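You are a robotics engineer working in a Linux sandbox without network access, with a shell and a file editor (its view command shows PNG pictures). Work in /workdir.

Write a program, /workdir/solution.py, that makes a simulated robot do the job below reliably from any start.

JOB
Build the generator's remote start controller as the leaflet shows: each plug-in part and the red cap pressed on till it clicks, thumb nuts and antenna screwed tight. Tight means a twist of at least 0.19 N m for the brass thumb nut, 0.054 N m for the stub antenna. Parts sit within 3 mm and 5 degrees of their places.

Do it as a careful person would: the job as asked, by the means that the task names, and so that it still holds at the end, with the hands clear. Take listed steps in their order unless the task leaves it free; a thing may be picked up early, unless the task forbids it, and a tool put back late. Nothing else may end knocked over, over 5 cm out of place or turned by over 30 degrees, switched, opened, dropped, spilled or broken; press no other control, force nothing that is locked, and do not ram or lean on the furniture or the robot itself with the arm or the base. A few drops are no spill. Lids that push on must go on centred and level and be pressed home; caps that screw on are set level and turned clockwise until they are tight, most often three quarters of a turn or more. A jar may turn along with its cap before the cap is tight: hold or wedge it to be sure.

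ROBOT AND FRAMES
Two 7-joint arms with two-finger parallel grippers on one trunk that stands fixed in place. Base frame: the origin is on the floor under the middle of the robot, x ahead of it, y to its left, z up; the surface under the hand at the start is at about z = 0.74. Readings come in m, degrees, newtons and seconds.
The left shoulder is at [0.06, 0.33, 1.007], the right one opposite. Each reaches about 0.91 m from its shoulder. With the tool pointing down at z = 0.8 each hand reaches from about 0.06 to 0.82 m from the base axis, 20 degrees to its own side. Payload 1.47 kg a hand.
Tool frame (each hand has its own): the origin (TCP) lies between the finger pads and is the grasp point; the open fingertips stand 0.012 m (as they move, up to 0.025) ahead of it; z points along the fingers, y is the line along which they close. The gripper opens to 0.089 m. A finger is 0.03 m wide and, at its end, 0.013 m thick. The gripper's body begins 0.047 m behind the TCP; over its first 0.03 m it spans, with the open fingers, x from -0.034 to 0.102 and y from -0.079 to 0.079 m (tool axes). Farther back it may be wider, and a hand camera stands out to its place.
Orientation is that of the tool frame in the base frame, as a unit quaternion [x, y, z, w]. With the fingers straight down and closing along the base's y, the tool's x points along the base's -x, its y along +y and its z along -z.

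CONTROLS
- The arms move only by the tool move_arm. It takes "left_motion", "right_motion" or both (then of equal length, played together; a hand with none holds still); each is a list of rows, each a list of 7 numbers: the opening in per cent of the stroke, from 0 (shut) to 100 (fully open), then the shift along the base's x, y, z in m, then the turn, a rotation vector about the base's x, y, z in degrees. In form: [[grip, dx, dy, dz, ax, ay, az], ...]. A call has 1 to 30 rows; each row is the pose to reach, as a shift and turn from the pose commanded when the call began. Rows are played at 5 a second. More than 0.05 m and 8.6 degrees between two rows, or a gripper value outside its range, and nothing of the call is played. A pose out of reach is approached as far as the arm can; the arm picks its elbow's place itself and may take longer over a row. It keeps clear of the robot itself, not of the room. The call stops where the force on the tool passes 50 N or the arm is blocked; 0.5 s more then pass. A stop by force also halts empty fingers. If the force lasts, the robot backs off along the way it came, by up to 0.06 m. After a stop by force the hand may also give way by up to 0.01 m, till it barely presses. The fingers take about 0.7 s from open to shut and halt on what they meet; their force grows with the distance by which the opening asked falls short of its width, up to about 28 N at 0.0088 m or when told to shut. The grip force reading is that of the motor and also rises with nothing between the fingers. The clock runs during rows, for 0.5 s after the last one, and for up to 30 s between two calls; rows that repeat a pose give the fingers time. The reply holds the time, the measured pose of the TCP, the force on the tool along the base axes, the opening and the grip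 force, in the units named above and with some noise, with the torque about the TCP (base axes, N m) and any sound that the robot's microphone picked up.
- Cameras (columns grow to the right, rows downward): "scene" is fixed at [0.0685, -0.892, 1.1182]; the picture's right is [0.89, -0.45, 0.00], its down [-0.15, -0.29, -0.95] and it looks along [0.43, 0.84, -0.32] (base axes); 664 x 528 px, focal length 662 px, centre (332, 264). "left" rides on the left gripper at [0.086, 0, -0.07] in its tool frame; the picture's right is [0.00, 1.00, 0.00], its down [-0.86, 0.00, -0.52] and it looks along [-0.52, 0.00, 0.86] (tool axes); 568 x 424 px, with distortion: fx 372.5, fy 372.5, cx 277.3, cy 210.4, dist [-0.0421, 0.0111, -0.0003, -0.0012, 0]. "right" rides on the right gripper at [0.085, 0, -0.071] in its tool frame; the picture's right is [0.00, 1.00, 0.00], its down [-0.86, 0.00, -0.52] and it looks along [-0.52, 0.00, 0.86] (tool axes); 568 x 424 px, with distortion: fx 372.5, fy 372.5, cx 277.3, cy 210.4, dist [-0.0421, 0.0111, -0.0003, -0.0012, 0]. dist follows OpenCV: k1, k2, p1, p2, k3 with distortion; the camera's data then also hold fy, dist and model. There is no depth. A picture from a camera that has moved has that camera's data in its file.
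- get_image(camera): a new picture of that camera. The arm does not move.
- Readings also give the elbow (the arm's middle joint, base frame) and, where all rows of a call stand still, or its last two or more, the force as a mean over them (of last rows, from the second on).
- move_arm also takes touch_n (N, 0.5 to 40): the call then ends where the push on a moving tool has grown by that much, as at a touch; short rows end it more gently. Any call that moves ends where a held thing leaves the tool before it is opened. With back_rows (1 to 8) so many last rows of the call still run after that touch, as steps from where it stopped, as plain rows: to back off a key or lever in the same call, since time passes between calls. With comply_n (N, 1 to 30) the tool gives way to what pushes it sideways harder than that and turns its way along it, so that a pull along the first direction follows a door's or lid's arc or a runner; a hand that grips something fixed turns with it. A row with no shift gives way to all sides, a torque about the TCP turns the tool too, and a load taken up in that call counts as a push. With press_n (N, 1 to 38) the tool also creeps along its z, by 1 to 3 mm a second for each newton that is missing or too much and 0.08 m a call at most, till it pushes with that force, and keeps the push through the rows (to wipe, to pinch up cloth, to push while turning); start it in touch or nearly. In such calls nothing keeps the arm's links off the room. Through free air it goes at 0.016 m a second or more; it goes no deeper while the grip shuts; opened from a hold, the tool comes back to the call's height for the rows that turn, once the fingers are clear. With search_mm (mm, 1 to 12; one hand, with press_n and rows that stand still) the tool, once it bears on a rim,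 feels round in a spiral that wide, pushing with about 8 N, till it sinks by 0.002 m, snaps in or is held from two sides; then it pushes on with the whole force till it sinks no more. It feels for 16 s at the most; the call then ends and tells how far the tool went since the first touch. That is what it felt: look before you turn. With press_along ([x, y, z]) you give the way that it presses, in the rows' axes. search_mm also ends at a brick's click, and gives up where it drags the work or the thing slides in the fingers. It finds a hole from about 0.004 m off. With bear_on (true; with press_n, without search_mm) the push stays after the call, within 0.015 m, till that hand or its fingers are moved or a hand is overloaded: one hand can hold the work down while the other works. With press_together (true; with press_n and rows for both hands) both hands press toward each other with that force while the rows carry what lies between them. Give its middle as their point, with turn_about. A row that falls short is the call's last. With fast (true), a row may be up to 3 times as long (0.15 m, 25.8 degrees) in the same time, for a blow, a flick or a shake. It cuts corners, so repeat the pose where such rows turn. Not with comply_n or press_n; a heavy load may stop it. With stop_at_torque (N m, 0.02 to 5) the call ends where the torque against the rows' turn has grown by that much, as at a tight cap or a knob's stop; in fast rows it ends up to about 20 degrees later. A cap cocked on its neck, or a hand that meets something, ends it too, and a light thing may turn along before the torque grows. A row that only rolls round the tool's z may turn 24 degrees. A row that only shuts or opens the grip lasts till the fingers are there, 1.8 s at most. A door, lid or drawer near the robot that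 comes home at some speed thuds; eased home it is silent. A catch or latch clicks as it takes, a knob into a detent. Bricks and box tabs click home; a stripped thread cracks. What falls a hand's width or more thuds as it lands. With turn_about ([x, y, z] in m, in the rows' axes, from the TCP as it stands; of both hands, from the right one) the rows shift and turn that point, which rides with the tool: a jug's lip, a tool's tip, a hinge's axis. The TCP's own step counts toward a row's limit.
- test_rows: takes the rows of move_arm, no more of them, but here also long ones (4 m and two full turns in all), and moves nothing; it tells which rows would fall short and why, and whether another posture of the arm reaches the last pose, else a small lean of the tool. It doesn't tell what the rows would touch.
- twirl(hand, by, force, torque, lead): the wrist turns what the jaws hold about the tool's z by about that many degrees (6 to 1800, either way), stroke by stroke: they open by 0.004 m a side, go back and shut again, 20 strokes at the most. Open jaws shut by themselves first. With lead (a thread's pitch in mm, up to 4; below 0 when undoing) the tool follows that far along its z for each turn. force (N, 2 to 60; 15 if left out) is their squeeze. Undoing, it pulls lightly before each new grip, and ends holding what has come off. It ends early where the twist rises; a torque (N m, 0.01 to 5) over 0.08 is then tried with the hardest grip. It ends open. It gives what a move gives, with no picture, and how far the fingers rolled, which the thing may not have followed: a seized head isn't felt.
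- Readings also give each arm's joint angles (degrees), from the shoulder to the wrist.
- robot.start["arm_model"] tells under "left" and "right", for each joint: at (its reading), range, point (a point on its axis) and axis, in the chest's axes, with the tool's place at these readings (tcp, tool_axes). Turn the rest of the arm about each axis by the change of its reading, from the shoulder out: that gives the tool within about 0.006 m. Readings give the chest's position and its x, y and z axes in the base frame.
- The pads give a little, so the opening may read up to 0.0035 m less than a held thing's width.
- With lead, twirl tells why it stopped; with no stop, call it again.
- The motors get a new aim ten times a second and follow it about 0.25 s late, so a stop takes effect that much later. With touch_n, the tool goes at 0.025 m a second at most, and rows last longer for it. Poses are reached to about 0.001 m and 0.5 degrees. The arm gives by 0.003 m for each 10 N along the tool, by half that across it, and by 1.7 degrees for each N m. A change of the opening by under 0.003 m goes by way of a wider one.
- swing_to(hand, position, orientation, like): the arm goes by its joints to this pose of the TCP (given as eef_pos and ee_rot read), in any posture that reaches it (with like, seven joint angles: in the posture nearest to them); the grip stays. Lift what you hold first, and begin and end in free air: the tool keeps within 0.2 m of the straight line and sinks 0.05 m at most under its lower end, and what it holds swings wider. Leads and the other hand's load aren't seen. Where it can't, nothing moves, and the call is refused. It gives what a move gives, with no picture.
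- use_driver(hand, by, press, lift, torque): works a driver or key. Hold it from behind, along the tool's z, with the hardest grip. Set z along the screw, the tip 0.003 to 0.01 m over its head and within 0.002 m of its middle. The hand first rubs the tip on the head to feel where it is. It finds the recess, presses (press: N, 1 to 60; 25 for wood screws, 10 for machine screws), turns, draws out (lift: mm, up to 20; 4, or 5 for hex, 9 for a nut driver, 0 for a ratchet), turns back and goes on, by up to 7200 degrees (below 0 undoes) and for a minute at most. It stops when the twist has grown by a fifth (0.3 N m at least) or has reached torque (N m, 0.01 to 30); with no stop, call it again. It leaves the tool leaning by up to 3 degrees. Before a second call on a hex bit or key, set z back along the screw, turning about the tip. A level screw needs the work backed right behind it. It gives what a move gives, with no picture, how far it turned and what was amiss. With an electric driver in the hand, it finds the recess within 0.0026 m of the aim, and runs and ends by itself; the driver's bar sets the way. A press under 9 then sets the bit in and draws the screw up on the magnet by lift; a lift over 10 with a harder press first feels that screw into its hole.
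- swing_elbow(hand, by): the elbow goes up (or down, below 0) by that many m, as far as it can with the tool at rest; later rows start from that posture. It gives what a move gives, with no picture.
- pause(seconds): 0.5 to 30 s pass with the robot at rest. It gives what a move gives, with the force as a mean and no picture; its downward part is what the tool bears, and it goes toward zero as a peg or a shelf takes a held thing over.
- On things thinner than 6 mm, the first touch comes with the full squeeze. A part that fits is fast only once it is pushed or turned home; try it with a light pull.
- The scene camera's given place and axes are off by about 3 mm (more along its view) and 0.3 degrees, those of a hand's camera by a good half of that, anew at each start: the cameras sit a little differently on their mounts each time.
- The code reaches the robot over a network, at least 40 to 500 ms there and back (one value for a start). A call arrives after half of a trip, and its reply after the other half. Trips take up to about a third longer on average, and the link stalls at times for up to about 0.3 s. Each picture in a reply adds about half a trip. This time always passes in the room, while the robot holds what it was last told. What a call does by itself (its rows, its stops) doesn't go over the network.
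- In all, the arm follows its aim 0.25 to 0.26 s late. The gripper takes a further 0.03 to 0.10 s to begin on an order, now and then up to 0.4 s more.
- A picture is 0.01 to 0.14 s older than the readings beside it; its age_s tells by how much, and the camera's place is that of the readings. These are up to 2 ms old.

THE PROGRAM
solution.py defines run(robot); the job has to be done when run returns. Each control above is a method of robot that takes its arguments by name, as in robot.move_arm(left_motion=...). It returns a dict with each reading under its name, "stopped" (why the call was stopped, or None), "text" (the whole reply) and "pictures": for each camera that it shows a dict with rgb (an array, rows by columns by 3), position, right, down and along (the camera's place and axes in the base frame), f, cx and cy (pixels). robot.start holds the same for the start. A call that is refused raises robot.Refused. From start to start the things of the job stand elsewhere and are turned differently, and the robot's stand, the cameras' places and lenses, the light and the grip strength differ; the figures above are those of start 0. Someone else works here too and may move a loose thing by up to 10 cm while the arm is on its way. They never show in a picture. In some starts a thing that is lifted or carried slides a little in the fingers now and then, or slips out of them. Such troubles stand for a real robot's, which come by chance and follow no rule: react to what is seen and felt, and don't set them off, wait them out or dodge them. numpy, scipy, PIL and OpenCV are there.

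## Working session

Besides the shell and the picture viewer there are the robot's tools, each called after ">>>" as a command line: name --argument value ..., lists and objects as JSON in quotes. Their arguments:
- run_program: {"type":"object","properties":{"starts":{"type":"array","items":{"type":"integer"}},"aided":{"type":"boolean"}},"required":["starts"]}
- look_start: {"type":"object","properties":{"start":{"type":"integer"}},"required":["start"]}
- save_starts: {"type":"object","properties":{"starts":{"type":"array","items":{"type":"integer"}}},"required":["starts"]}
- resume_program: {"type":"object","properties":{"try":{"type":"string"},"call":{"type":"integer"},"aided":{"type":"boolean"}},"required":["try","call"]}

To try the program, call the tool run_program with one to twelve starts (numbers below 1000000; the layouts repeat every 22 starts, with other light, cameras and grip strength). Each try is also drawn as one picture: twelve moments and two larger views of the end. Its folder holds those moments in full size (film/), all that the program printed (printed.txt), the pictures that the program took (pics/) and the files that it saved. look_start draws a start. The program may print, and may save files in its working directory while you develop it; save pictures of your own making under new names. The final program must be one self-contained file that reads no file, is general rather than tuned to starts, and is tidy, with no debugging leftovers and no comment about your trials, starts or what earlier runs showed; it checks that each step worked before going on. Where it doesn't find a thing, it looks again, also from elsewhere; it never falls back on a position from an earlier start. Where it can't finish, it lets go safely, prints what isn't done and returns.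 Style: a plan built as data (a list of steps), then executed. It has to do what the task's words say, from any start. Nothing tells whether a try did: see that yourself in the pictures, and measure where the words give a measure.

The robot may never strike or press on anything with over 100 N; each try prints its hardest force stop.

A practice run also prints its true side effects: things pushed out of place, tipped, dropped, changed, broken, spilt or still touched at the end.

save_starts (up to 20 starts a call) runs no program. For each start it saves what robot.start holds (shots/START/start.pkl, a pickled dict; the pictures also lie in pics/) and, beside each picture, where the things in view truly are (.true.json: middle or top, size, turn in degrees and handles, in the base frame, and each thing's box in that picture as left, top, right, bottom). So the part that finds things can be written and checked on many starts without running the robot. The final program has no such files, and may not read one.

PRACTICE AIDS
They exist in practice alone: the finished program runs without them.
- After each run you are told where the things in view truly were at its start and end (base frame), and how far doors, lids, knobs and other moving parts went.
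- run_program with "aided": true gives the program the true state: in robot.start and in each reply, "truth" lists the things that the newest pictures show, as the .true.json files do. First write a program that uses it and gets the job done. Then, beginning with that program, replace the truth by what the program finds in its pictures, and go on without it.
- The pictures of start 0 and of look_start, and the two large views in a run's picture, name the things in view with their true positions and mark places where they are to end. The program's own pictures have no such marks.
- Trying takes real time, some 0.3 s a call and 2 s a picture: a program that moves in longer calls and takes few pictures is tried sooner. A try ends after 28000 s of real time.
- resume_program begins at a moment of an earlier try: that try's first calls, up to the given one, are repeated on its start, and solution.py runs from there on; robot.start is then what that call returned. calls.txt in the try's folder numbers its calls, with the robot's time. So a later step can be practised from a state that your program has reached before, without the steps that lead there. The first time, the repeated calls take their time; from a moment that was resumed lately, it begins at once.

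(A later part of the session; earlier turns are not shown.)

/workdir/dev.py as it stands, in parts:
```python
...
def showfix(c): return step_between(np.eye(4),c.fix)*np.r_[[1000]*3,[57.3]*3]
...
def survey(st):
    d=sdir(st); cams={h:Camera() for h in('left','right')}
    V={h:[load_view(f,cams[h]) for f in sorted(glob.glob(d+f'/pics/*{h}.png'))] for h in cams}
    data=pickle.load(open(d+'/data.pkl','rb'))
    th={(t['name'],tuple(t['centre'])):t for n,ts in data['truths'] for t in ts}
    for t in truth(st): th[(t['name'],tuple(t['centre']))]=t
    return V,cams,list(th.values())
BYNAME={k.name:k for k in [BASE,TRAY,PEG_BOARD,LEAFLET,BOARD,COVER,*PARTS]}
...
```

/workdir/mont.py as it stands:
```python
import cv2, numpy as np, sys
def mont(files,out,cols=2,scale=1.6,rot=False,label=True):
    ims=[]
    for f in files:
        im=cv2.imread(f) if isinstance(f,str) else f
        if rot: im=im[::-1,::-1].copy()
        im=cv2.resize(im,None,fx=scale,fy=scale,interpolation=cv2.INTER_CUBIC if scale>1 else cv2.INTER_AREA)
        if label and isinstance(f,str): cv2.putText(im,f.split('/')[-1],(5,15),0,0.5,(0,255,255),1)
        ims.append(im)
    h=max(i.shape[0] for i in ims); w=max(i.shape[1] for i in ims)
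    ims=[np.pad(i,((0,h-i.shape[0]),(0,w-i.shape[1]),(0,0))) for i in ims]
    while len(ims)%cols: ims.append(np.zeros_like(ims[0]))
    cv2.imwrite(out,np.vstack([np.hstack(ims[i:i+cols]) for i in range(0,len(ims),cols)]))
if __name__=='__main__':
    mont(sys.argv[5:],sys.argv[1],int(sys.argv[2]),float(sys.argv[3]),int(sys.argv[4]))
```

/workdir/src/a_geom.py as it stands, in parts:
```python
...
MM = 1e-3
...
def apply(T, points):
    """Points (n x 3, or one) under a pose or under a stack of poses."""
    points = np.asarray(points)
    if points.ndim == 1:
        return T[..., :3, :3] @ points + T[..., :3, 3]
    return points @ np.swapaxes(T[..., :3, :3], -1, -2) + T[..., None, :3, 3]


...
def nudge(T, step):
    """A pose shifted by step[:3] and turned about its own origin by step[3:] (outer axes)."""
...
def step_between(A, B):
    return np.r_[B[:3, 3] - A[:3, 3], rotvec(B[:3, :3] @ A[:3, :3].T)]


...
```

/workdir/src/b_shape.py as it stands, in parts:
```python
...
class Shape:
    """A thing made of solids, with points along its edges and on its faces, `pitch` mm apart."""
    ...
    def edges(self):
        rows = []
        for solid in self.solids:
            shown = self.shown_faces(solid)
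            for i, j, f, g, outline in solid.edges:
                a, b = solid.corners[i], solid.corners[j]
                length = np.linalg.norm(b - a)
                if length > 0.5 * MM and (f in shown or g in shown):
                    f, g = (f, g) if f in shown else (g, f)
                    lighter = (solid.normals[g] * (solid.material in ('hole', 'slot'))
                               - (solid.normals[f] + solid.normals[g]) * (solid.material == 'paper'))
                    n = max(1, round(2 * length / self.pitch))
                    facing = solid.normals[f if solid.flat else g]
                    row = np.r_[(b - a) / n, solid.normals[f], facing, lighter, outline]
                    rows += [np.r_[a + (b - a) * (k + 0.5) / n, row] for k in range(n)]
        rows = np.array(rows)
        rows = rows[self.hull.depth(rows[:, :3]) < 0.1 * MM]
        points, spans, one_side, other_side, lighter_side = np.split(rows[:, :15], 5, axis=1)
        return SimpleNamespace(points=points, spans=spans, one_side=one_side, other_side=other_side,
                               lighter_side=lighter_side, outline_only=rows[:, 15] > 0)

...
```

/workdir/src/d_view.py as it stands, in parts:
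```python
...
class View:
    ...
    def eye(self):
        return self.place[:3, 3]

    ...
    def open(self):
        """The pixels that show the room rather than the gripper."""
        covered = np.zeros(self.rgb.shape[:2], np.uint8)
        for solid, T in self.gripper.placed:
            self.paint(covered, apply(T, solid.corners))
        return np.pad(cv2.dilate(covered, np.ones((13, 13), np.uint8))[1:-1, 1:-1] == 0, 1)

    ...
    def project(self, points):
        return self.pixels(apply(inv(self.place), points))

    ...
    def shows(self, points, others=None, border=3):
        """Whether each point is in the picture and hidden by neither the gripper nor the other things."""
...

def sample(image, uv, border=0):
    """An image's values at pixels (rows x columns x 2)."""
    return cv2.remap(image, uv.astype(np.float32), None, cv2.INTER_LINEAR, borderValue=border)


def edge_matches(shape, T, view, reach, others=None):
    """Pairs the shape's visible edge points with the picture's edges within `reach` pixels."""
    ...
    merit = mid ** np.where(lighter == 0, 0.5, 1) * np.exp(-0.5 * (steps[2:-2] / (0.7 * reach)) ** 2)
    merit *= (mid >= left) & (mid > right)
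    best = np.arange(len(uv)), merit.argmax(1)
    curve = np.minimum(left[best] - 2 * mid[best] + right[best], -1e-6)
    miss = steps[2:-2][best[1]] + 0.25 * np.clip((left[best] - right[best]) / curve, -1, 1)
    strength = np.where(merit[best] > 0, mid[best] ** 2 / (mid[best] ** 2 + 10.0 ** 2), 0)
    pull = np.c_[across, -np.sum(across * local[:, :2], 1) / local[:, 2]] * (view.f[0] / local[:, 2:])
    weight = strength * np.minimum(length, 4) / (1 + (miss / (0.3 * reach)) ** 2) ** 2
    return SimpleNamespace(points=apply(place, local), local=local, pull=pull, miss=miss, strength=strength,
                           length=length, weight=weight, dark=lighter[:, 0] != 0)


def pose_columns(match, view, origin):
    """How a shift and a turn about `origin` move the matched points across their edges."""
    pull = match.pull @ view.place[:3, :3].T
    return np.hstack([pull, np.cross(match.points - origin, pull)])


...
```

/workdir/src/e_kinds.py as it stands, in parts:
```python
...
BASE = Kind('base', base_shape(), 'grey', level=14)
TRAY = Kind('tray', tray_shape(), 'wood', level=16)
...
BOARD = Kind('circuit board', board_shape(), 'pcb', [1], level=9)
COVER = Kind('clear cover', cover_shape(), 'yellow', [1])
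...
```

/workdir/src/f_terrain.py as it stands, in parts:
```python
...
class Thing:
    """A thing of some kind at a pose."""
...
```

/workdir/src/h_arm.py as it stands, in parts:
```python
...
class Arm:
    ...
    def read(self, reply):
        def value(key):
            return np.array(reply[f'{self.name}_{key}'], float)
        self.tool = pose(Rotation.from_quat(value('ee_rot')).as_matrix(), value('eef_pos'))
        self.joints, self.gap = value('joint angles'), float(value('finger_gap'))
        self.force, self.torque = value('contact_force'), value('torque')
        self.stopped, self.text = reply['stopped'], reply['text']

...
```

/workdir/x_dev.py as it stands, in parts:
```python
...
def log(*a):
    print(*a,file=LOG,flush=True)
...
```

```bash
cd /workdir && grep -E "^[A-Za-z]|press_n|click|heard|sound" runs/012_start3/log.txt | cut -c1-420; tail -2 runs/012_start3/calls.txt
```

```text
TIP 0 0 0 gap 0.0 model low above table 0.30516276179515245 tcp 24.599999999999955 True
TIP 30 0 0 gap 0.0301 model low above table 0.23343516536822317 tcp 25.00000000000002 True
TIP 60 0 0 gap 0.0601 model low above table 0.06460286809051308 tcp 20.90000000000003 True
TIP 88.9 0 0 gap 0.0888 model low above table 0.24264306247612222 tcp 12.399999999999967 True
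TIP 30 -25 0 gap 0.0295 model low above table 0.17296556583590306 tcp 29.100000000000016 True
TIP 30 -50 0 gap 0.0295 model low above table 16.099360358080016 tcp 44.20000000000002 True
TIP 30 25 0 gap 0.0295 model low above table -0.06727549374552222 tcp 28.900000000000038 True
TIP 30 0 25 gap 0.0295 model low above table 0.9401465856240243 tcp 32.599999999999966 True
PART cube relay [457.12, -125.93, 760.66, -0.01, -0.0, 22.9] moved [-0.39, 0.19, -0.35, -0.0, 0.01, -4.07] 1.6222075 0.4762545142960239
GRIP [0.0, -0.0, 32.67, 127.29, -127.29, 0.0] 0.022 0.006
hold change [-0.54, 0.3, 0.9, -0.19, -0.73, 0.49]
hold change [-0.46, 0.25, 1.02, 0.61, 2.03, 0.88]
board change [-0.27, -0.06, 0.99, 0.0, -0.0, -0.06] 0.7690320850531853
AT hover [0.4, 0.63, 10.91, 0.26, -0.12, -0.06]
AT touch [-0.1, 0.83, 10.01, 0.26, -0.11, -0.18]
152 move_ r 254.1 {'press_n': 10, 'press_along': [0, 0, -1], 'n': 6, 'to': [0, 0.0, 0.0, 0.0, 0.0, 0.0, 0.0]} p [590.0, 67.5, 826.6] F [-2.5, -1.8, 9.0] T [-0.05, 0.13, -0.08] g 22.0 27.3 stops so far: 1, the hardest at 59 N
AT 10 [-0.93, 0.79, 8.61, 0.37, 0.12, -0.18]
153 move_ r 255.9 {'press_n': 20, 'press_along': [0, 0, -1], 'n': 6, 'to': [0, 0.0, 0.0, 0.0, 0.0, 0.0, 0.0]} p [590.1, 67.0, 826.0] F [-6.9, -5.5, 19.6] T [-0.24, 0.28, -0.15] g 22.0 28.3 stops so far: 1, the hardest at 59 N
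AT 20 [-0.36, 0.83, 8.01, 0.26, 0.0, -0.29]
154 move_ r 257.9 {'press_n': 30, 'press_along': [0, 0, -1], 'n': 6, 'to': [0, 0.0, 0.0, 0.0, 0.0, 0.0, 0.0]} p [591.3, 67.1, 820.0] F [-9.1, -8.4, 28.8] T [-0.4, 0.43, -0.11] g 22.0 27.6 heard: snap stops so far: 1, the hardest at 59 N
AT 30 [-0.38, 2.09, 2.01, 0.38, -0.11, -0.41]
AT pull [-0.38, 2.26, 2.01, 0.49, -0.11, -0.41]
AFTER [0.0, 3.19, -0.05, 0.85, -0.09, 0.74]
PART cube relay [549.78, -465.87, 748.57, 0.02, -0.03, 73.7] moved [-0.3, 0.3, -0.29, -0.06, -0.0, -178.25] 2.3072073 0.5498248868000924
GRIP [0.0, -0.0, 32.67, 127.29, -127.29, 0.0] 0.022 0.0045000000000000005
hold change [-0.2, -0.61, 0.68, -2.26, 1.61, -0.3]
hold change [0.37, 0.24, 0.23, 0.8, -1.14, 0.25]
board change [0.57, 0.56, 0.08, -0.0, 0.0, 0.01] 0.7691112681201522
AT hover [-0.69, 0.14, 10.97, 0.05, -0.3, 0.21]
AT touch [0.51, 0.21, 9.77, 0.51, 0.05, 0.1]
187 move_ r 318.4 {'press_n': 30, 'search_mm': 4, 'press_along': [0, 0, -1], 'n': 2, 'to': [0, 0.0, 0.0, 0.0, 0.0, 0.0, 0.0]} p [592.4, 21.6, 821.7] F [1.0, -0.4, 1.5] T [0.07, -0.07, -0.01] g 21.5 27.8 the right tool went since the first touch: [0.0016, -0.0013, -0.0058] heard: snap stops so far: 1, the hardest at 59 N stopped in row 2 (right hand): it sank and bears again, or is held from two sides; the commanded p
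AT search [1.29, 0.83, 3.78, -1.33, 0.27, 0.19]
AT pull [0.55, 2.23, 6.88, -1.33, 0.16, 0.19]
AFTER [-0.27, 2.32, 7.4, -1.88, 0.94, 0.06]
PART cube relay [418.86, -449.86, 748.62, -0.0, -0.01, -120.44] moved [-0.39, 0.49, -0.12, 0.01, 0.0, -2.66] 2.5336168 0.5409708961789821
GRIP [0.0, 0.0, 32.48, 180.01, 0.0, 0.0] 0.028 0.006
hold change [-1.03, -0.18, 1.23, -1.54, 2.09, -0.4]
hold change [-0.4, 0.08, 0.58, 0.18, 0.41, 0.17]
board change [0.34, 0.32, 0.63, -0.0, 0.0, 0.28] 0.7697395113041414
AT hover [-1.49, 2.47, 11.46, -0.36, 0.35, -0.06]
AT touch [-0.48, 2.66, 7.26, -0.36, 0.35, -0.06]
221 move_ r 370.9 {'press_n': 30, 'search_mm': 4, 'press_along': [0, 0, -1], 'n': 2, 'to': [0, 0.0, 0.0, 0.0, 0.0, 0.0, 0.0]} p [589.8, -21.2, 819.7] F [0.6, -0.6, -0.5] T [-0.12, 0.02, -0.03] g 27.8 27.7 the right tool went since the first touch: [-0.004, 0.001, -0.0072] heard: snap stops so far: 1, the hardest at 59 N stopped in row 2 (right hand): it sank and bears again, or is held from two sides; the commanded p
AT search [-0.53, -1.79, -0.06, -1.25, -1.52, 0.26]
AT pull [-1.13, -0.79, 2.13, -0.93, -1.52, 0.26]
AFTER [-1.35, -0.4, 1.38, -0.66, -0.79, 0.22]
PART blue wireless module [683.23, -486.21, 747.65, 0.01, -0.0, -104.38] moved [-0.49, 0.3, -0.2, 0.0, 0.01, 0.08] 2.7764487 0.6167374863012699
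GRIP [0.0, -0.0, 26.64, 127.29, 127.29, 0.0] 0.036000000000000004 0.006
hold change [-1.14, 0.06, 0.52, 0.6, 2.44, 0.05]
hold change [-1.33, -0.19, 0.34, 0.02, 3.39, 0.48]
board change [-0.52, 0.19, -0.15, 0.0, -0.0, -0.15] 0.7695897575463568
AT hover [-0.5, -0.89, 9.36, 0.39, 0.1, -0.39]
AT touch [-0.52, -0.0, -0.34, 0.39, -0.02, -0.38]
255 move_ r 437.0 {'press_n': 30, 'search_mm': 4, 'press_along': [0, 0, -1], 'n': 2, 'to': [0, 0.0, 0.0, 0.0, 0.0, 0.0, 0.0]} p [499.8, -20.7, 809.8] F [1.9, -3.0, 9.7] T [-0.04, -0.2, -0.03] g 0.0 21.6 the right tool went since the first touch: [0.0006, -0.001, 0.0] stops so far: 1, the hardest at 59 N
AT search [0.41, 0.66, -0.45, 0.74, 0.27, -1.54]
AT pull [0.21, 0.01, -0.35, 0.63, 0.27, -1.55]
AFTER [1.06, 0.46, 0.06, 1.82, 0.49, -1.15]
PART green terminal block [595.97, -192.24, 748.31, -0.0, -0.01, 115.28] moved [4.41, -1.61, 0.07, -0.0, -0.01, 4.53] 3.079301 0.6676315061165706
GRIP [5.0, 0.0, 30.18, 0.0, 180.01, 0.0] 0.015 0.006
hold change [-0.17, 0.39, 0.13, 0.31, -0.07, 1.12]
hold change [0.2, 0.23, -0.1, -0.37, -0.19, -1.01]
board change [0.29, 0.61, -0.5, 0.0, -0.0, -0.07] 0.7690857116248584
AT hover [0.52, -0.47, 11.0, -0.07, 0.16, 0.39]
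287 move_ r 488.2 {'touch_n': 3, 'n': 9, 'to': [0, 0.0, 0.0, -13.6, 0.0, 0.0, 0.0]} p [497.6, 61.3, 821.3] F [-0.3, 0.2, -0.7] T [-0.01, -0.05, 0.03] g 14.6 28.2 heard: snap stops so far: 1, the hardest at 59 N stopped in row 9 (right hand): TOUCH; 
AT touch [0.55, 0.32, 0.78, -0.07, -0.01, 0.39]
288 move_ r 495.7 {'press_n': 30, 'search_mm': 4, 'press_along': [0, 0, -1], 'n': 2, 'to': [0, 0.0, 0.0, 0.0, 0.0, 0.0, 0.0]} p [495.9, 59.2, 821.1] F [-0.6, 0.0, -0.3] T [-0.03, -0.04, -0.01] g 14.6 27.4 the right tool went since the first touch: [-0.0019, -0.0026, -0.0001] stops so far: 1, the hardest at 59 N stopped in row 2 (right hand): it sank and bears again, or is held from two sides; the commanded pose is no
AT search [2.44, -0.99, 0.63, 0.57, 0.32, 0.63]
AT pull [2.18, -0.84, 2.34, 0.17, 0.56, 0.63]
AFTER [1.96, -1.41, 1.2, -1.38, 3.28, 0.47]
SAVED relays call 293
292 500.5 s get_image
293 501.5 s move_arm
```

```bash
cd /workdir && grep -n "59 N" runs/012_start3/log.txt | head -1 | cut -c1-500; sed -n '/^TIP 30 0 25/,/^AT hover/p' runs/012_start3/log.txt | cut -c1-200 | sed 's/stops so far.*//' | tail -28;  sed -n '/^PART blue/,/^AT touch/p' runs/012_start3/log.txt | sed 's/stops so far: 1, the hardest at 59 N//' | cut -c1-250 | sed -n '3,16p'; python3 -c "
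from mont import mont
mont(['runs/012_start3/o_%s.jpg'%s for s in '0a 0c 0d 0e 3c 3d'.split()],'v/a.png',3,0.55)"
```

```text
53:103 move_ r 186.6 {'n': 1, 'to': [34, -1.8, 1.3, -10.0, -1.6, 0.3, -0.5]} p [523.6, -560.0, 784.3] F [0.0, -0.4, 0.1] T [0.05, -0.01, -0.04] g 29.5 0.1 stops so far: 1, the hardest at 59 N stopped in row 1 (right hand): the force on the tool passed its limit at 59 N (the readings are from after the stop); the commanded pose is now the measured one
129 pic r
PART cube relay [457.12, -125.93, 760.66, -0.01, -0.0, 22.9] moved [-0.39, 0.19, -0.35, -0.0, 0.01, -4.07] 1.6222075 0.4762545142960239
GRIP [0.0, -0.0, 32.67, 127.29, -127.29, 0.0] 0.022 0.006
130 swing r 227.3  p [457.5, -125.5, 838.2] F [-0.8, 0.2, -0.7] T [0.01, -0.02, 0.0] g 88.9 0.1 
131 move_ r 228.6 {'n': 1, 'to': [38, 0.0, 0.0, 0.0, 0.0, 0.0, 0.0]} p [456.9, -126.2, 837.9] F [-0.1, 0.2, -0.6] T [-0.01, 0.0, 0.02] g 33.5 0.1 
132 pic r
133 move_ r 230.0 {'n': 2, 'to': [38, -0.4, 0.2, -30.1, -0.3, -0.0, -0.2]} p [456.5, -126.3, 808.9] F [-0.3, -0.3, -0.2] T [0.0, -0.01, -0.01] g 33.5 0.1 
134 move_ r 230.9 {'n': 1, 'to': [38, 0.6, 0.4, -0.6, 0.5, -0.1, -0.1]} p [457.1, -126.1, 808.5] F [-0.6, -0.4, 0.2] T [0.04, -0.02, -0.01] g 33.5 0.0 
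135 move_ r 231.8 {'n': 1, 'to': [38, 0.0, 0.2, -0.2, -0.3, 0.2, 0.5]} p [457.0, -125.8, 807.2] F [-0.4, 0.8, 0.1] T [0.01, -0.04, 0.07] g 33.5 0.1 
136 move_ r 232.6 {'n': 1, 'to': [38, 0.1, -0.1, 1.1, -0.0, -0.3, -0.1]} p [457.7, -125.1, 808.8] F [-1.0, 0.2, 0.4] T [0.0, 0.02, -0.02] g 33.5 0.0 
137 move_ r 234.2 {'touch_n': 5, 'n': 4, 'to': [38, -0.6, -0.8, -15.5, 0.1, 0.3, -0.1]} p [456.3, -126.1, 792.3] F [-0.3, 0.4, 0.2] T [0.0, 0.02, 0.01] g 33.5 0.0 
138 move_ r 235.3 {'n': 1, 'to': [0, 0.0, 0.0, 0.0, 0.0, 0.0, 0.0]} p [456.4, -126.0, 792.5] F [0.7, -0.9, 0.1] T [-0.04, -0.01, 0.02] g 22.0 27.5 
139 move_ r 236.6 {'n': 3, 'to': [0, 0.0, 0.0, 45.0, 0.0, 0.0, 0.0]} p [456.2, -125.5, 837.8] F [-0.6, 0.1, 0.3] T [0.02, -0.01, -0.01] g 22.0 27.8 
140 pic r
hold change [-0.54, 0.3, 0.9, -0.19, -0.73, 0.49]
141 swing r 242.6  p [590.3, 66.9, 876.2] F [0.0, 0.8, -0.3] T [0.03, 0.03, 0.02] g 22.0 28.0 
142 move_ r 243.9 {'n': 3, 'to': [0, -0.4, -0.2, -44.2, -0.0, -0.1, 0.1]} p [589.2, 66.8, 831.6] F [-0.6, -0.1, 0.3] T [-0.04, 0.01, -0.04] g 22.0 28.1 
143 move_ r 244.8 {'n': 1, 'to': [0, 0.7, -0.1, 0.4, -0.0, -0.0, 0.2]} p [590.1, 66.0, 831.7] F [0.5, 0.3, -0.1] T [-0.03, -0.03, 0.02] g 22.0 27.6 
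144 move_ r 245.7 {'n': 1, 'to': [0, -0.2, 0.7, 0.3, -0.0, -0.1, -0.4]} p [590.0, 66.7, 832.6] F [0.3, -1.0, -1.3] T [0.03, 0.05, -0.01] g 22.0 27.6 
145 move_ r 246.6 {'n': 1, 'to': [0, -0.1, 0.0, -0.6, 0.4, 0.2, 0.2]} p [589.8, 66.9, 831.8] F [0.8, 0.3, -0.8] T [0.05, 0.01, 0.02] g 22.0 28.1 
146 pic r
hold change [-0.46, 0.25, 1.02, 0.61, 2.03, 0.88]
board change [-0.27, -0.06, 0.99, 0.0, -0.0, -0.06] 0.7690320850531853
147 move_ r 247.9 {'n': 1, 'to': [0, -0.4, -0.2, -2.6, 0.6, -2.1, 0.9]} p [589.9, 66.8, 829.3] F [-0.4, 0.5, 0.0] T [0.01, -0.02, -0.02] g 22.0 27.5 
148 move_ r 248.8 {'n': 1, 'to': [0, -0.5, -0.1, -0.3, -0.5, 0.0, 0.1]} p [589.5, 67.0, 829.1] F [-0.2, -0.1, -0.8] T [-0.02, 0.01, -0.02] g 22.0 27.8 
149 move_ r 249.7 {'n': 1, 'to': [0, -0.1, -0.3, -0.1, 0.0, 0.3, 0.1]} p [588.4, 66.8, 829.0] F [0.8, 0.4, -0.3] T [0.02, -0.01, 0.0] g 22.0 27.8 
150 move_ r 250.8 {'n': 1, 'to': [0, 1.0, -0.1, -0.0, 0.2, -0.2, -0.4]} p [589.9, 66.3, 828.9] F [0.0, -0.2, -0.4] T [-0.01, -0.02, 0.0] g 22.0 27.6 
AT hover [0.4, 0.63, 10.91, 0.26, -0.12, -0.06]
233 swing r 397.0  p [683.4, -486.0, 819.9] F [-0.8, -0.1, -0.6] T [-0.04, -0.01, -0.01] g 88.5 0.1 
234 move_ r 398.5 {'n': 1, 'to': [54, 0.0, 0.0, 0.0, 0.0, 0.0, 0.0]} p [683.4, -486.0, 819.7] F [-0.9, 0.3, -0.8] T [0.01, -0.05, 0.02] g 48.9 0.0 
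235 pic r
236 move_ r 399.8 {'n': 2, 'to': [54, -0.5, -0.9, -30.8, -0.1, -0.1, -0.1]} p [683.3, -486.7, 789.0] F [-0.3, -0.3, 0.5] T [-0.02, -0.01, 0.0] g 48.9 0.0 
237 move_ r 400.7 {'n': 1, 'to': [54, -0.1, 0.5, 0.3, 0.1, -0.0, -0.0]} p [683.2, -486.6, 788.9] F [0.0, 0.0, 0.0] T [-0.01, 0.03, -0.03] g 48.9 0.1 
238 move_ r 401.6 {'n': 1, 'to': [54, 0.0, 0.4, 0.4, 0.1, -0.0, -0.1]} p [682.8, -485.6, 789.7] F [0.4, 0.9, -0.5] T [0.05, 0.04, 0.02] g 48.9 0.2 
239 move_ r 402.5 {'n': 1, 'to': [54, 0.4, -0.6, -0.4, 0.1, -0.0, -0.1]} p [683.1, -486.6, 789.9] F [0.8, 0.5, 0.0] T [0.01, 0.03, 0.04] g 48.9 0.1 
240 move_ r 404.0 {'touch_n': 5, 'n': 4, 'to': [54, 0.1, 0.4, -15.6, -0.1, 0.5, 0.6]} p [683.1, -486.0, 772.4] F [0.0, 0.9, 0.2] T [-0.01, -0.01, -0.01] g 48.9 0.1 
241 move_ r 405.5 {'n': 1, 'to': [0, 0.0, 0.0, 0.0, 0.0, 0.0, 0.0]} p [683.1, -486.0, 772.7] F [0.3, 0.1, 0.1] T [0.02, -0.01, -0.01] g 0.0 22.9 
242 move_ r 406.8 {'n': 3, 'to': [0, 0.0, 0.0, 45.0, 0.0, 0.0, 0.0]} p [682.9, -485.8, 818.9] F [0.2, 0.0, -0.2] T [0.02, -0.04, 0.0] g 0.0 23.2 
243 pic r
hold change [-1.14, 0.06, 0.52, 0.6, 2.44, 0.05]
244 swing r 409.1  p [496.7, -20.6, 870.4] F [-0.8, 0.3, 0.3] T [-0.05, 0.01, -0.02] g 0.0 22.2 
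245 move_ r 410.3 {'n': 3, 'to': [0, 1.3, 0.0, -45.0, -0.1, 0.1, -0.2]} p [498.9, -20.6, 825.3] F [0.1, 0.4, -1.1] T [-0.01, 0.02, -0.02] g 0.0 22.2 
```

View /workdir/v/a.png

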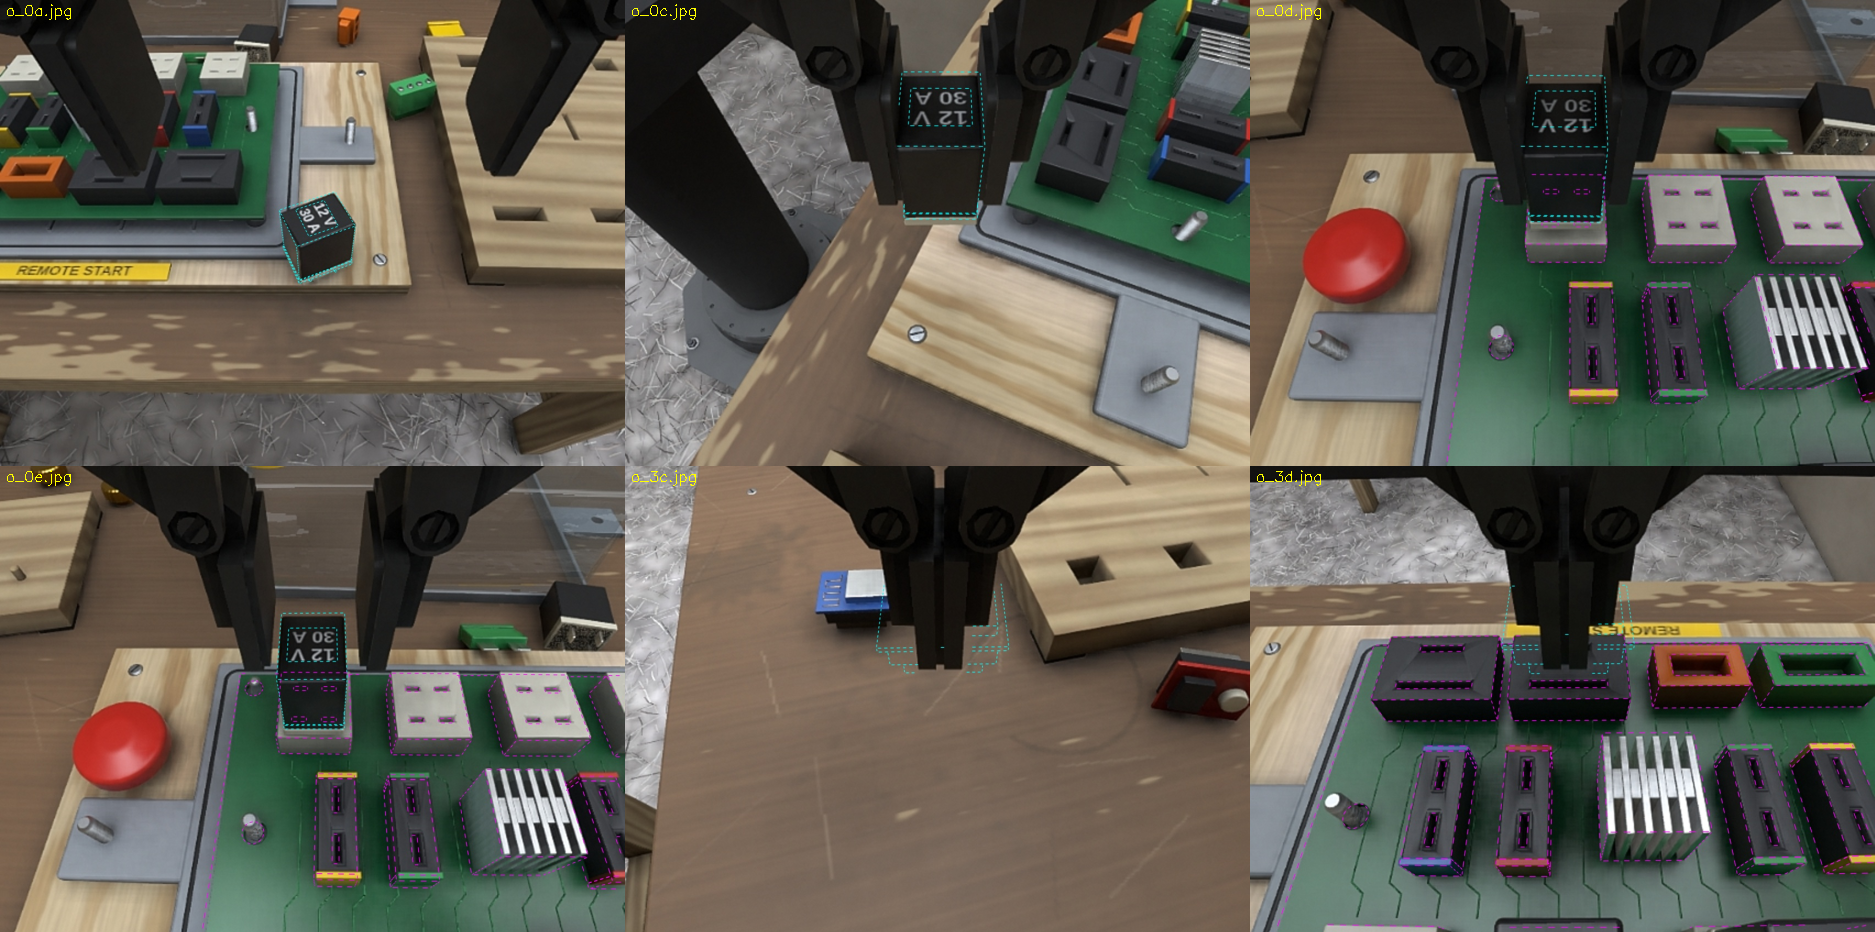

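```bash
cd /workdir && cat > t6.py <<'E'
import re,glob,numpy as np,ast
E=[];seq=[]
for f in glob.glob('runs/01[12]_start*/log.txt'):
    last={};prev={}
    for l in open(f):
        m=re.match(r"(\d+) (\w+) ([lr]) [\d.]+ (\{.*\})? ?p (\[.*?\])",l)
        if not m: continue
        h=m[3];p=np.array(ast.literal_eval(m[5]))
        e=None
        if m[2]=='move_' and h in last and 'stopped' not in l and 'press' not in l:
            to=np.array(ast.literal_eval(m[4])['to'][1:4]); e=p-last[h]-to
            E.append((np.linalg.norm(to),*e,*(prev[h] if prev.get(h) is not None else [np.nan]*3)))
        prev[h]=e; last[h]=p
E=np.array(E)
for lo,hi in((0,0.01),(0.01,1),(1,5),(5,25),(25,100)):
    s=E[(E[:,0]>=lo)&(E[:,0]<hi)]; ok=np.isfinite(s[:,4])
    print(lo,hi,len(s),'mean',s[:,1:4].mean(0).round(2),'sd',s[:,1:4].std(0).round(2),'slope on previous',(np.sum(s[ok,1:4]*s[ok,4:])/np.sum(s[ok,4:]**2)).round(2))
E
python3 t6.py; wc -l x_geo2.py; sed -n 1,70p x_geo2.py | cut -c1-220
```

```text
0 0.01 103 mean [ 0.02 -0.01  0.05] sd [0.35 0.27 0.36] slope on previous -0.03
0.01 1 38 mean [0.01 0.04 0.03] sd [0.51 0.54 0.52] slope on previous -0.29
1 5 32 mean [ 0.04  0.06 -0.2 ] sd [0.69 0.56 0.96] slope on previous -0.49
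5 25 15 mean [ 0.55 -0.49  1.11] sd [0.97 0.63 3.18] slope on previous 0.93
25 100 67 mean [-0.19  0.   -0.27] sd [0.89 0.77 2.47] slope on previous 0.04
52 x_geo2.py
def run(robot):
    e=Ex(robot)
    import os
    st=int(os.getcwd().split('start')[-1])
    cc=e.thing('clear cover')[0]['centre']; bx,by=0.495,0.05
    def orbit(h,c,azs,d=0.16,el=45):
        e.look(h,c,0.18,85,azs[0])
        for az in azs: e.look(h,c,d,el,az)
    C=lambda n,i=0:e.thing(n)[i]['centre']
    def cal(h,s):
        e.look(h,[bx,by,0.755],0.28,88,-s*90)
        for az in (0,-s*90,-s*170): e.look(h,[bx,by,0.755],0.25,45,az)
        e.look(h,[bx,by,0.755],0.2,30,0)
    T={n:[t['centre'] for t in e.thing(n)] for n in set(t['name'] for t in e.truth)}
    log(T)
    if st in (22,44):
        e.go('left',down(-30,(0.4,0.4,1.05)))
        cal('right',-1)
    if st==22:
        e.look('right',[0.51,-0.27,0.758],0.3,88,0)
        for az in (0,90,180,-90): e.look('right',[0.51,-0.27,0.758],0.26,45,az)
        for x in (0.43,0.51,0.59): e.look('right',[x,-0.27,0.758],0.17,70,0)
        orbit('right',[0.502,-0.438,0.76],(-90,0,90,180))
        orbit('right',[0.404,-0.443,0.75],(180,90,0,-90))
        orbit('right',[0.468,-0.409,0.744],(-45,45,135))
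    if st==44:
        orbit('right',[0.659,-0.346,0.75],(90,30,-30,-90))
        orbit('right',[0.709,-0.306,0.753],(-60,0,60))
        orbit('right',[0.715,-0.227,0.753],(70,20,-40))
        orbit('right',[0.672,-0.228,0.744],(-40,20,70))
    if st==66:
        e.go('right',down(30,(0.4,-0.4,1.05)))
        cal('left',1)
        orbit('left',[0.481,0.096,0.763],(-150,-70,10),el=33)
        orbit('left',[0.736,0.469,0.752],(40,-20,-70),el=40)
        for az in (-70,-20,30): e.look('left',[0.669,0.423,0.8],0.2,35,az)
        for az in (30,-30,-90): e.look('left',[0.64,0.36,0.758],0.27,55,az)
        for c,d,el,az in (([0,0,0.8],0.3,60,0),([0,0,0.8],0.3,35,0),([0,0,0.8],0.25,55,-70),([0,0.12,0.76],0.25,55,-40),([-0.04,0.07,0.82],0.16,35,-20),([0.05,-0.07,0.82],0.18,30,-20),([0,0,0.82],0.16,35,-10),([0,0,0.82]
            e.look('left',np.array([cc[0],cc[1],0])+c,d,el,az)
    if st==88:
        e.go('right',down(30,(0.4,-0.4,1.05)))
        cal('left',1)
        e.go('left',down(0,(0.47,0.05,0.83)))
        for g in (100,75,50,35,25,15,0):
            e.move('left',grip=g); e.pic('left',g)
        e.go('left',down(-90,(0.42,0.35,1.0)))
        e.move('left',grip=100)
        for yaw in (0,90,180):
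            e.go('right',down(yaw,(0.45,-0.08,0.92)))
            for g in (100,30):
                e.move('right',grip=g)
                e.look('left',[0.45,-0.08,1.0],0.36,2,-90)
```

```bash
cd /workdir && cat > ba.py <<'E'
# bundle adjustment of the models' sizes (development only)
exec(open('dev.py').read())
_s=open('src/b_shape.py').read().replace("lighter, outline]","lighter, outline, self.solids.index(solid)]").replace("outline_only=rows[:, 15] > 0","outline_only=rows[:, 15] > 0, solid=rows[:, 16].astype(int)")
_ns=dict(globals()); exec(_s,_ns); Shape=_ns['Shape']
exec(open('src/d_view.py').read().replace("SimpleNamespace(points=apply(place, local),","SimpleNamespace(seen=seen, points=apply(place, local),").split('def sample')[1].join(['def sample','']))
class Model:
    def __init__(s,kind):
        s.kind=kind; s.shape=Shape(kind.shape.solids,kind.shape.pitch/MM); s.keys={}; s.map=[]
        for so in s.shape.solids:
            lo,hi=so.corners.min(0)/MM,so.corners.max(0)/MM; c=(lo+hi)/2; d=hi-lo
            mat='col' if so.material in('yellow','green','red','blue') and kind is BOARD and d[1]<3 else so.material
            g=(mat,*d.round(1)[:2].tolist(),round(lo[2],1),round(hi[2],1)); rnd=len(so.corners)>8
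            k=lambda *a:s.keys.setdefault(g+a,len(s.keys))
            sg=lambda v:0 if abs(v)<0.01 else np.sign(v)
            s.map.append([(k('x',round(abs(c[0]),1)),sg(c[0])),(k('y',round(abs(c[1]),1)),sg(c[1])),(k('w'),1),(k('w' if rnd else 'd'),1),(k('z0' if d[2]>0.1 else 'z1'),1),(k('z1'),1)])
        s.total=np.zeros(len(s.keys)); s.info=0*s.total
    def disp(s,P,idx):
        D=np.zeros((len(P),3,len(s.keys)))
        for i in np.unique(idx):
            m=idx==i; so=s.shape.solids[i]; lo,hi=so.corners.min(0),so.corners.max(0); u=(P[m]-lo)/(hi-lo); M=s.map[i]
            for (j,sg),ax,val in zip(M,(0,1,0,1,2,2),(1,1,u[:,0]-0.5,u[:,1]-0.5,1-u[:,2],u[:,2])): D[m,ax,j]+=sg*val
        return D
    def update(s,step):
        new=[]
        for i,so in enumerate(s.shape.solids):
            c=(so.corners+s.disp(so.corners,np.full(len(so.corners),i))@step)/MM; n=len(c)//2
            if so.flat:
                ax=np.argmin(np.ptp(so.corners,axis=0)); c[:,ax]=c[:,ax].mean()+(so.corners[:,ax]-so.corners[:,ax].mean())/MM
            new.append(_ns['Solid'](c[:n],c[n:],so.material,n>4))
        s.shape=Shape(new,s.shape.pitch/MM); s.total+=step
    def show(s):
        print('==',s.kind.name); G={}
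        for k,j in s.keys.items():
            g,a=k[:5],k[5:]; v0={'w':g[1],'d':g[2],'z0':g[3],'z1':g[4]}.get(a[0],a[-1])
            if s.info[j]>30: G.setdefault(g,[]).append(f'{a[0]} {v0}>{v0+s.total[j]/MM:.2f}')
        for g,v in G.items(): print('  ',g[0],', '.join(v))
def adjust(obs,models,reaches,prior=1.0,fixcam=False):
    """obs: dicts with model,T,views,others,sigma (6)"""
    cams=list(dict.fromkeys(v.camera for o in obs for v in o['views']))
    off={}; n=0
    for m in models: off[m]=n; n+=len(m.keys)
    for c in cams: off[c]=n; n+=6
    for o in obs: o['o']=n; n+=6; o.setdefault('T0',o['T'])
    for it,reach in enumerate(reaches):
        H=np.zeros((n,n)); g=np.zeros(n); sup=np.zeros(2)
        for o in obs:
            m=o['model']; T=o['T']
            for v in o['views']:
                a=edge_matches(m.shape,T,v,abs(reach),o.get('others'))
                if not a: continue
                D=m.disp(m.shape.edges.points[a.seen],m.shape.edges.solid[a.seen])
                pc=pose_columns(a,v,T[:3,3])
                J=np.hstack([np.einsum('ni,nik->nk',pc[:,:3]@T[:3,:3],D),-a.pull,-np.cross(a.local,a.pull),pc])
                sl=np.r_[off[m]+np.arange(len(m.keys)),off[v.camera]+np.arange(6),o['o']+np.arange(6)]
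                H[np.ix_(sl,sl)]+=J.T@(J*a.weight[:,None]); g[sl]+=J.T@(a.weight*a.miss)
                sup+=np.sum(a.length*a.strength*np.exp(-0.5*(a.miss/0.8)**2)),a.length.sum()
        def pri(i,sig,want):
            sl=i+np.arange(len(sig)); H[sl,sl]+=1/np.asarray(sig)**2; g[sl]+=want/np.asarray(sig)**2
        for m in models:
            m.info=np.diag(H)[off[m]:off[m]+len(m.keys)]*MM**2
            sig=np.full(len(m.keys),prior*MM*0.3 if reach>0 else 1e-7)
            for k,j in m.keys.items():
                if k[5]=='z0' and k[3]==0 and m.kind.large: sig[j]=1e-7
            pri(off[m],sig,-m.total)
        for c in cams: pri(off[c],[1e-7]*6 if fixcam else [0.001]*3+[0.002]*3,0 if fixcam else step_between(c.fix,np.eye(4)))
        for o in obs: pri(o['o'],o['sigma'],step_between(o['T'],o['T0']))
        st=np.linalg.solve(H,g)
        for m in models: m.update(st[off[m]:off[m]+len(m.keys)]*(1.5 if reach>0 and it<len(reaches)-2 else 1))
        for c in cams: c.fix=c.fix@nudge(np.eye(4),st[off[c]:off[c]+6])
        for o in obs: o['T']=nudge(o['T'],st[o['o']:o['o']+6])
        print(reach,round(sup[0]/sup[1],3),end='; ',flush=True)
    print()
E
cat > t6.py <<'E'
exec(open('ba.py').read())
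C=pickle.load(open('cal.pkl','rb'))
M={k:Model(k) for k in (BASE,BOARD,COVER,TRAY)}
obs=[]; CAMS={}
for st in range(0,22):
    if st in (1,8,12,17,18,10,4,20): continue
    V,cams,th=survey(st); CAMS[st]=cams
    for h in cams: cams[h].fix=C[st][h][1]
    things=[Thing(BYNAME[n],T) for n,T in C[st]['things']]
    for t in things:
        if t.kind in M:
            T=t.T.copy(); T[2,3]=0.74
            vs=[]
            for h in V:
                c=sorted(V[h],key=lambda v:-v.shows(apply(T,t.shape.edges.points[::10])).mean()/np.linalg.norm(v.eye-t.centre))
                vs+=[v for v in c[:4 if t.kind is BASE else 3] if np.linalg.norm(v.eye-t.centre)<0.42]
            obs.append(dict(model=M[t.kind],T=T,views=vs,sigma=[0.01,0.01,1e-6,1e-6,1e-6,0.1]))
adjust(obs,list(M.values()),(-3,4,4,3,3,3,2,2,2,2))
for m in M.values(): m.show()
for st in CAMS: print(st,[(showfix(c)[:3]).round(1).tolist() for c in CAMS[st].values()])
print(np.mean([showfix(c) for st in CAMS for c in CAMS[st].values()],0),np.std([showfix(c) for st in CAMS for c in CAMS[st].values()],0))
E
time python3 t6.py
```

```text
-3 0.594; 4 0.614; 4 0.686; 3 0.736; 3 0.761; 3 0.751; 2 0.779; 2 0.759; 2 0.777; 2 0.775; 
== base
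   wood w 344.0>349.01, d 198.0>199.35, z0 0.0>0.00, z1 12.0>10.26
   grey w 230.0>230.60, d 170.0>170.81, z0 12.0>15.30, z1 16.0>15.96
   yellow y 93.3>92.91, w 100.0>99.42, d 10.5>9.86, z1 12.0>12.40
   metal x 93.0>92.96, y 62.0>62.50, w 4.8>4.15, z1 34.0>33.42
   grey x 138.5>138.17, w 47.0>47.80, d 31.0>31.41, z0 12.0>11.53, z1 16.0>15.93
   metal x 148.0>147.66, w 4.8>4.64, z0 16.0>15.91, z1 34.0>33.58
   grey x 87.0>86.85, w 12.0>11.94, z0 16.0>16.64, z1 26.0>26.36, x 93.0>92.83, y 62.0>61.91
   metal x 87.0>86.84, w 4.8>5.72, z0 26.0>26.91, z1 42.0>41.63
   hole x 110.5>110.26, w 1.7>1.86, d 147.0>147.69, z1 16.6>16.82
   hole y 80.6>80.35, w 207.0>207.59, d 1.7>1.85, z1 16.6>16.79
   metal x 40.0>39.93, y 55.0>54.92, w 6.2>5.89, z1 16.0>17.00
== circuit board
   pcb w 200.0>199.69, d 140.0>138.91, z1 1.6>0.79
   metal w 24.0>24.18, d 26.0>25.99, z0 1.6>1.19, z1 30.0>28.18
   any x 87.0>86.98, w 8.0>8.05, z1 1.6>0.49, x 93.0>92.91, y 62.0>61.93
   cream x 66.0>65.98, y 46.0>45.93, w 27.5>27.59, d 29.8>29.88, z0 1.6>1.22, z1 15.0>14.53, x 22.0>21.99
   hole x 71.6>71.57, y 39.0>38.98, w 5.6>5.68, d 2.0>2.21, z1 15.0>14.23, y 53.0>52.92, x 60.4>60.35, x 27.6>27.62, x 16.4>16.38
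   black x 58.0>57.99, w 13.2>12.94, z0 1.6>0.86, z1 15.0>14.38, x 33.0>33.03
   col x 58.0>58.00, y 16.4>16.28, w 13.2>13.50, d 1.7>2.15, z0 1.6>1.27, z1 15.0>14.89, x 33.0>33.01
   hole x 58.0>57.99, y 8.0>7.98, w 2.1>2.29, d 9.0>9.02, z1 15.0>14.10, x 33.0>33.00
   green x 66.0>65.94, y 48.0>47.95, w 38.1>38.14, d 17.8>17.72, z0 1.6>0.88, z1 15.0>14.44
   hole x 66.0>65.98, y 48.0>48.00, w 27.4>27.56, d 9.2>9.32, z1 15.0>14.33
   orange x 24.0>23.97, y 48.0>47.93, w 30.5>30.69, d 17.8>17.85, z0 1.6>1.21, z1 15.0>14.53
   hole x 24.0>24.00, y 48.0>47.98, w 19.8>19.72, d 9.2>8.93, z1 15.0>14.16
   black x 21.0>21.04, y 48.0>47.94, w 39.7>39.86, d 27.7>27.82, z0 1.6>1.25, z1 15.0>14.45, x 66.0>65.96
   hole x 21.0>21.02, y 40.0>40.00, w 25.7>25.75, d 2.9>2.94, z1 15.0>14.37, x 66.0>66.04
   hole x 21.0>21.05, y 56.0>55.98, w 15.6>15.67, d 2.9>2.99, z1 15.0>14.39, x 66.0>66.05
== clear cover
   grey w 69.0>68.14, d 16.5>16.23, z0 69.0>67.89, z1 88.5>86.25
   yellow x 75.0>74.93, y 45.0>46.08, w 42.0>41.80, z0 69.0>68.43, z1 73.0>73.06
   black x 75.0>74.99, y 45.0>45.99, w 7.7>7.62, z0 73.0>73.39, z1 83.0>82.60
   brass x 80.0>79.96, y 50.0>48.98, w 12.0>13.15, z0 69.0>68.60, z1 71.0>70.98
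   brass x 80.0>79.48, y 50.0>48.85, w 5.5>5.20, z0 71.0>71.49, z1 80.0>78.66
   grey y 83.5>83.23, w 229.0>227.58, d 2.0>1.90, z0 0.0>0.00, z1 5.0>2.41
   grey x 113.5>113.02, w 2.0>1.99, d 165.0>165.65, z0 0.0>0.00, z1 5.0>4.13
   grey x 138.2>138.18, w 47.5>47.43, d 30.0>29.92, z0 0.0>0.00, z1 3.0>0.36
   hole x 148.0>147.05, w 8.0>8.34, z1 3.0>0.48
== tray
   wood w 220.0>219.88, d 220.0>219.84, z0 1.0>0.81, z1 18.5>18.15
   slot x 78.0>78.02, y 75.0>74.92, w 17.3>17.49, d 16.9>17.00, z1 18.6>17.91, x 26.0>25.99
   slot x 78.0>78.04, w 2.7>2.87, d 25.8>25.86, z1 18.6>17.86, x 26.0>25.93
   slot x 80.0>79.95, y 75.0>75.05, w 28.1>28.22, d 9.3>9.53, z1 18.6>17.86
   slot x 28.0>28.00, y 75.0>74.99, w 20.3>20.48, d 9.3>9.58, z1 18.6>17.88
   slot x 23.0>23.05, y 75.0>74.91, w 25.6>25.80, d 19.1>19.24, z1 18.6>17.78, x 80.0>80.00
0 [[1.2, 2.4, 0.2], [1.0, 0.7, 0.7]]
2 [[-0.4, 0.0, 0.2], [-0.5, 0.3, -1.3]]
3 [[0.7, -0.3, 2.7], [-0.5, 1.6, 1.7]]
5 [[-0.8, -0.3, 4.0], [-0.8, -0.1, 2.8]]
6 [[-1.8, -1.1, -2.5], [-0.6, 1.3, 0.1]]
7 [[0.3, -1.9, 0.4], [-2.7, -1.3, -2.8]]
9 [[-0.9, -0.9, -0.7], [-0.4, 2.4, 1.0]]
11 [[-1.5, -1.4, -2.5], [-1.9, -1.1, 1.5]]
13 [[1.4, 1.3, -2.0], [1.7, 0.8, -1.2]]
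14 [[-0.2, 0.5, -0.3], [0.7, 1.5, 1.4]]
15 [[0.2, 0.0, 0.8], [0.7, -1.8, 3.9]]
16 [[1.1, -0.2, -1.0], [0.6, 2.3, 2.6]]
19 [[-0.3, -0.4, 1.4], [-1.2, -1.2, 1.3]]
21 [[3.6, -0.2, -0.9], [1.7, -1.5, -2.1]]
[ 0.017  0.051  0.343 -0.025  0.011 -0.025] [1.295 1.253 1.86  0.13  0.121 0.102]
real	0m37.403s
user	0m36.389s
sys	0m0.797s
```

```bash
cd /workdir && cat >> t6.py <<'E'
pickle.dump({st:{h:c.fix for h,c in CAMS[st].items()} for st in CAMS},open('fix2.pkl','wb'))
def level(V,T,xr,yr,zs):
    xs,ys=np.meshgrid(np.arange(*xr,0.7),np.arange(*yr,0.7)); sc=[]
    for z in zs:
        P=apply(T,np.stack([xs,ys,0*xs+z],-1).reshape(-1,3)*MM); ims=[]
        for v in V:
            if np.linalg.norm(v.eye-P.mean(0))>0.45 or not v.shows(apply(T,np.array([[x,y,zs[0]] for x in xr for y in yr])*MM),None,15).all(): continue
            im=sample(v.rgb,v.project(P).reshape(*xs.shape,2)).astype(np.float32).mean(2); im=cv2.GaussianBlur(im,None,1)-cv2.GaussianBlur(im,None,5); ims.append(im/im.std())
        if len(ims)<3: return None
        sc.append(np.mean(ims,0).std())
    return round(float(zs[np.argmax(sc)]),1),len(ims),round(float(max(sc)),2)
for st in list(CAMS)[:9]:
    V,cams,th=survey(st)
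    for h in cams: cams[h].fix=CAMS[st][h].fix
    V=V['left']+V['right']; D={n:T.copy() for n,T in C[st]['things']}
    for T in D.values(): T[2,3]=0.74
    zs=np.arange(-4,4,0.25)
    print(st,'table',level(V,D['base'],(-60,60),(-130,-112),zs),'ply',level(V,D['base'],(125,168),(25,90),zs+12),'plate',level(V,D['base'],(-70,70),(-65,65),zs+17),'tray',level(V,D['tray'],(-90,90),(20,58),zs+18),'peg',level(V,D['peg board'],(-90,90),(-20,20),zs+18))
E
time python3 t6.py | tail -9
```

```text
0 table (-1.5, 6, 0.98) ply (10.2, 4, 0.95) plate (16.2, 10, 0.67) tray (17.5, 3, 0.83) peg (15.5, 4, 0.79)
2 table (-1.5, 8, 0.98) ply (10.0, 7, 0.75) plate (16.2, 9, 0.77) tray None peg None
3 table (-1.2, 6, 0.98) ply (10.0, 4, 0.81) plate (16.0, 9, 0.78) tray (18.0, 3, 0.84) peg (16.8, 3, 1.0)
5 table (-1.5, 9, 0.97) ply (10.2, 6, 0.59) plate (16.2, 9, 0.68) tray (18.0, 3, 1.0) peg (15.8, 3, 1.0)
6 table (-1.8, 6, 0.98) ply (10.2, 4, 0.85) plate (16.2, 8, 0.79) tray None peg (17.5, 3, 0.97)
7 table (-1.2, 9, 0.96) ply (10.2, 7, 0.56) plate (16.0, 9, 0.76) tray (18.0, 3, 1.0) peg (16.0, 3, 1.0)
9 table (-0.8, 5, 0.99) ply (10.2, 3, 0.97) plate (16.2, 8, 0.75) tray None peg (15.5, 3, 1.0)
11 table (-1.2, 9, 0.75) ply (10.8, 4, 0.8) plate (16.2, 9, 0.66) tray None peg None
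13 table (-1.8, 5, 0.92) ply (10.0, 7, 0.84) plate (15.8, 9, 0.76) tray (18.2, 3, 0.84) peg None
real	1m5.389s
user	1m4.563s
sys	0m0.744s
```

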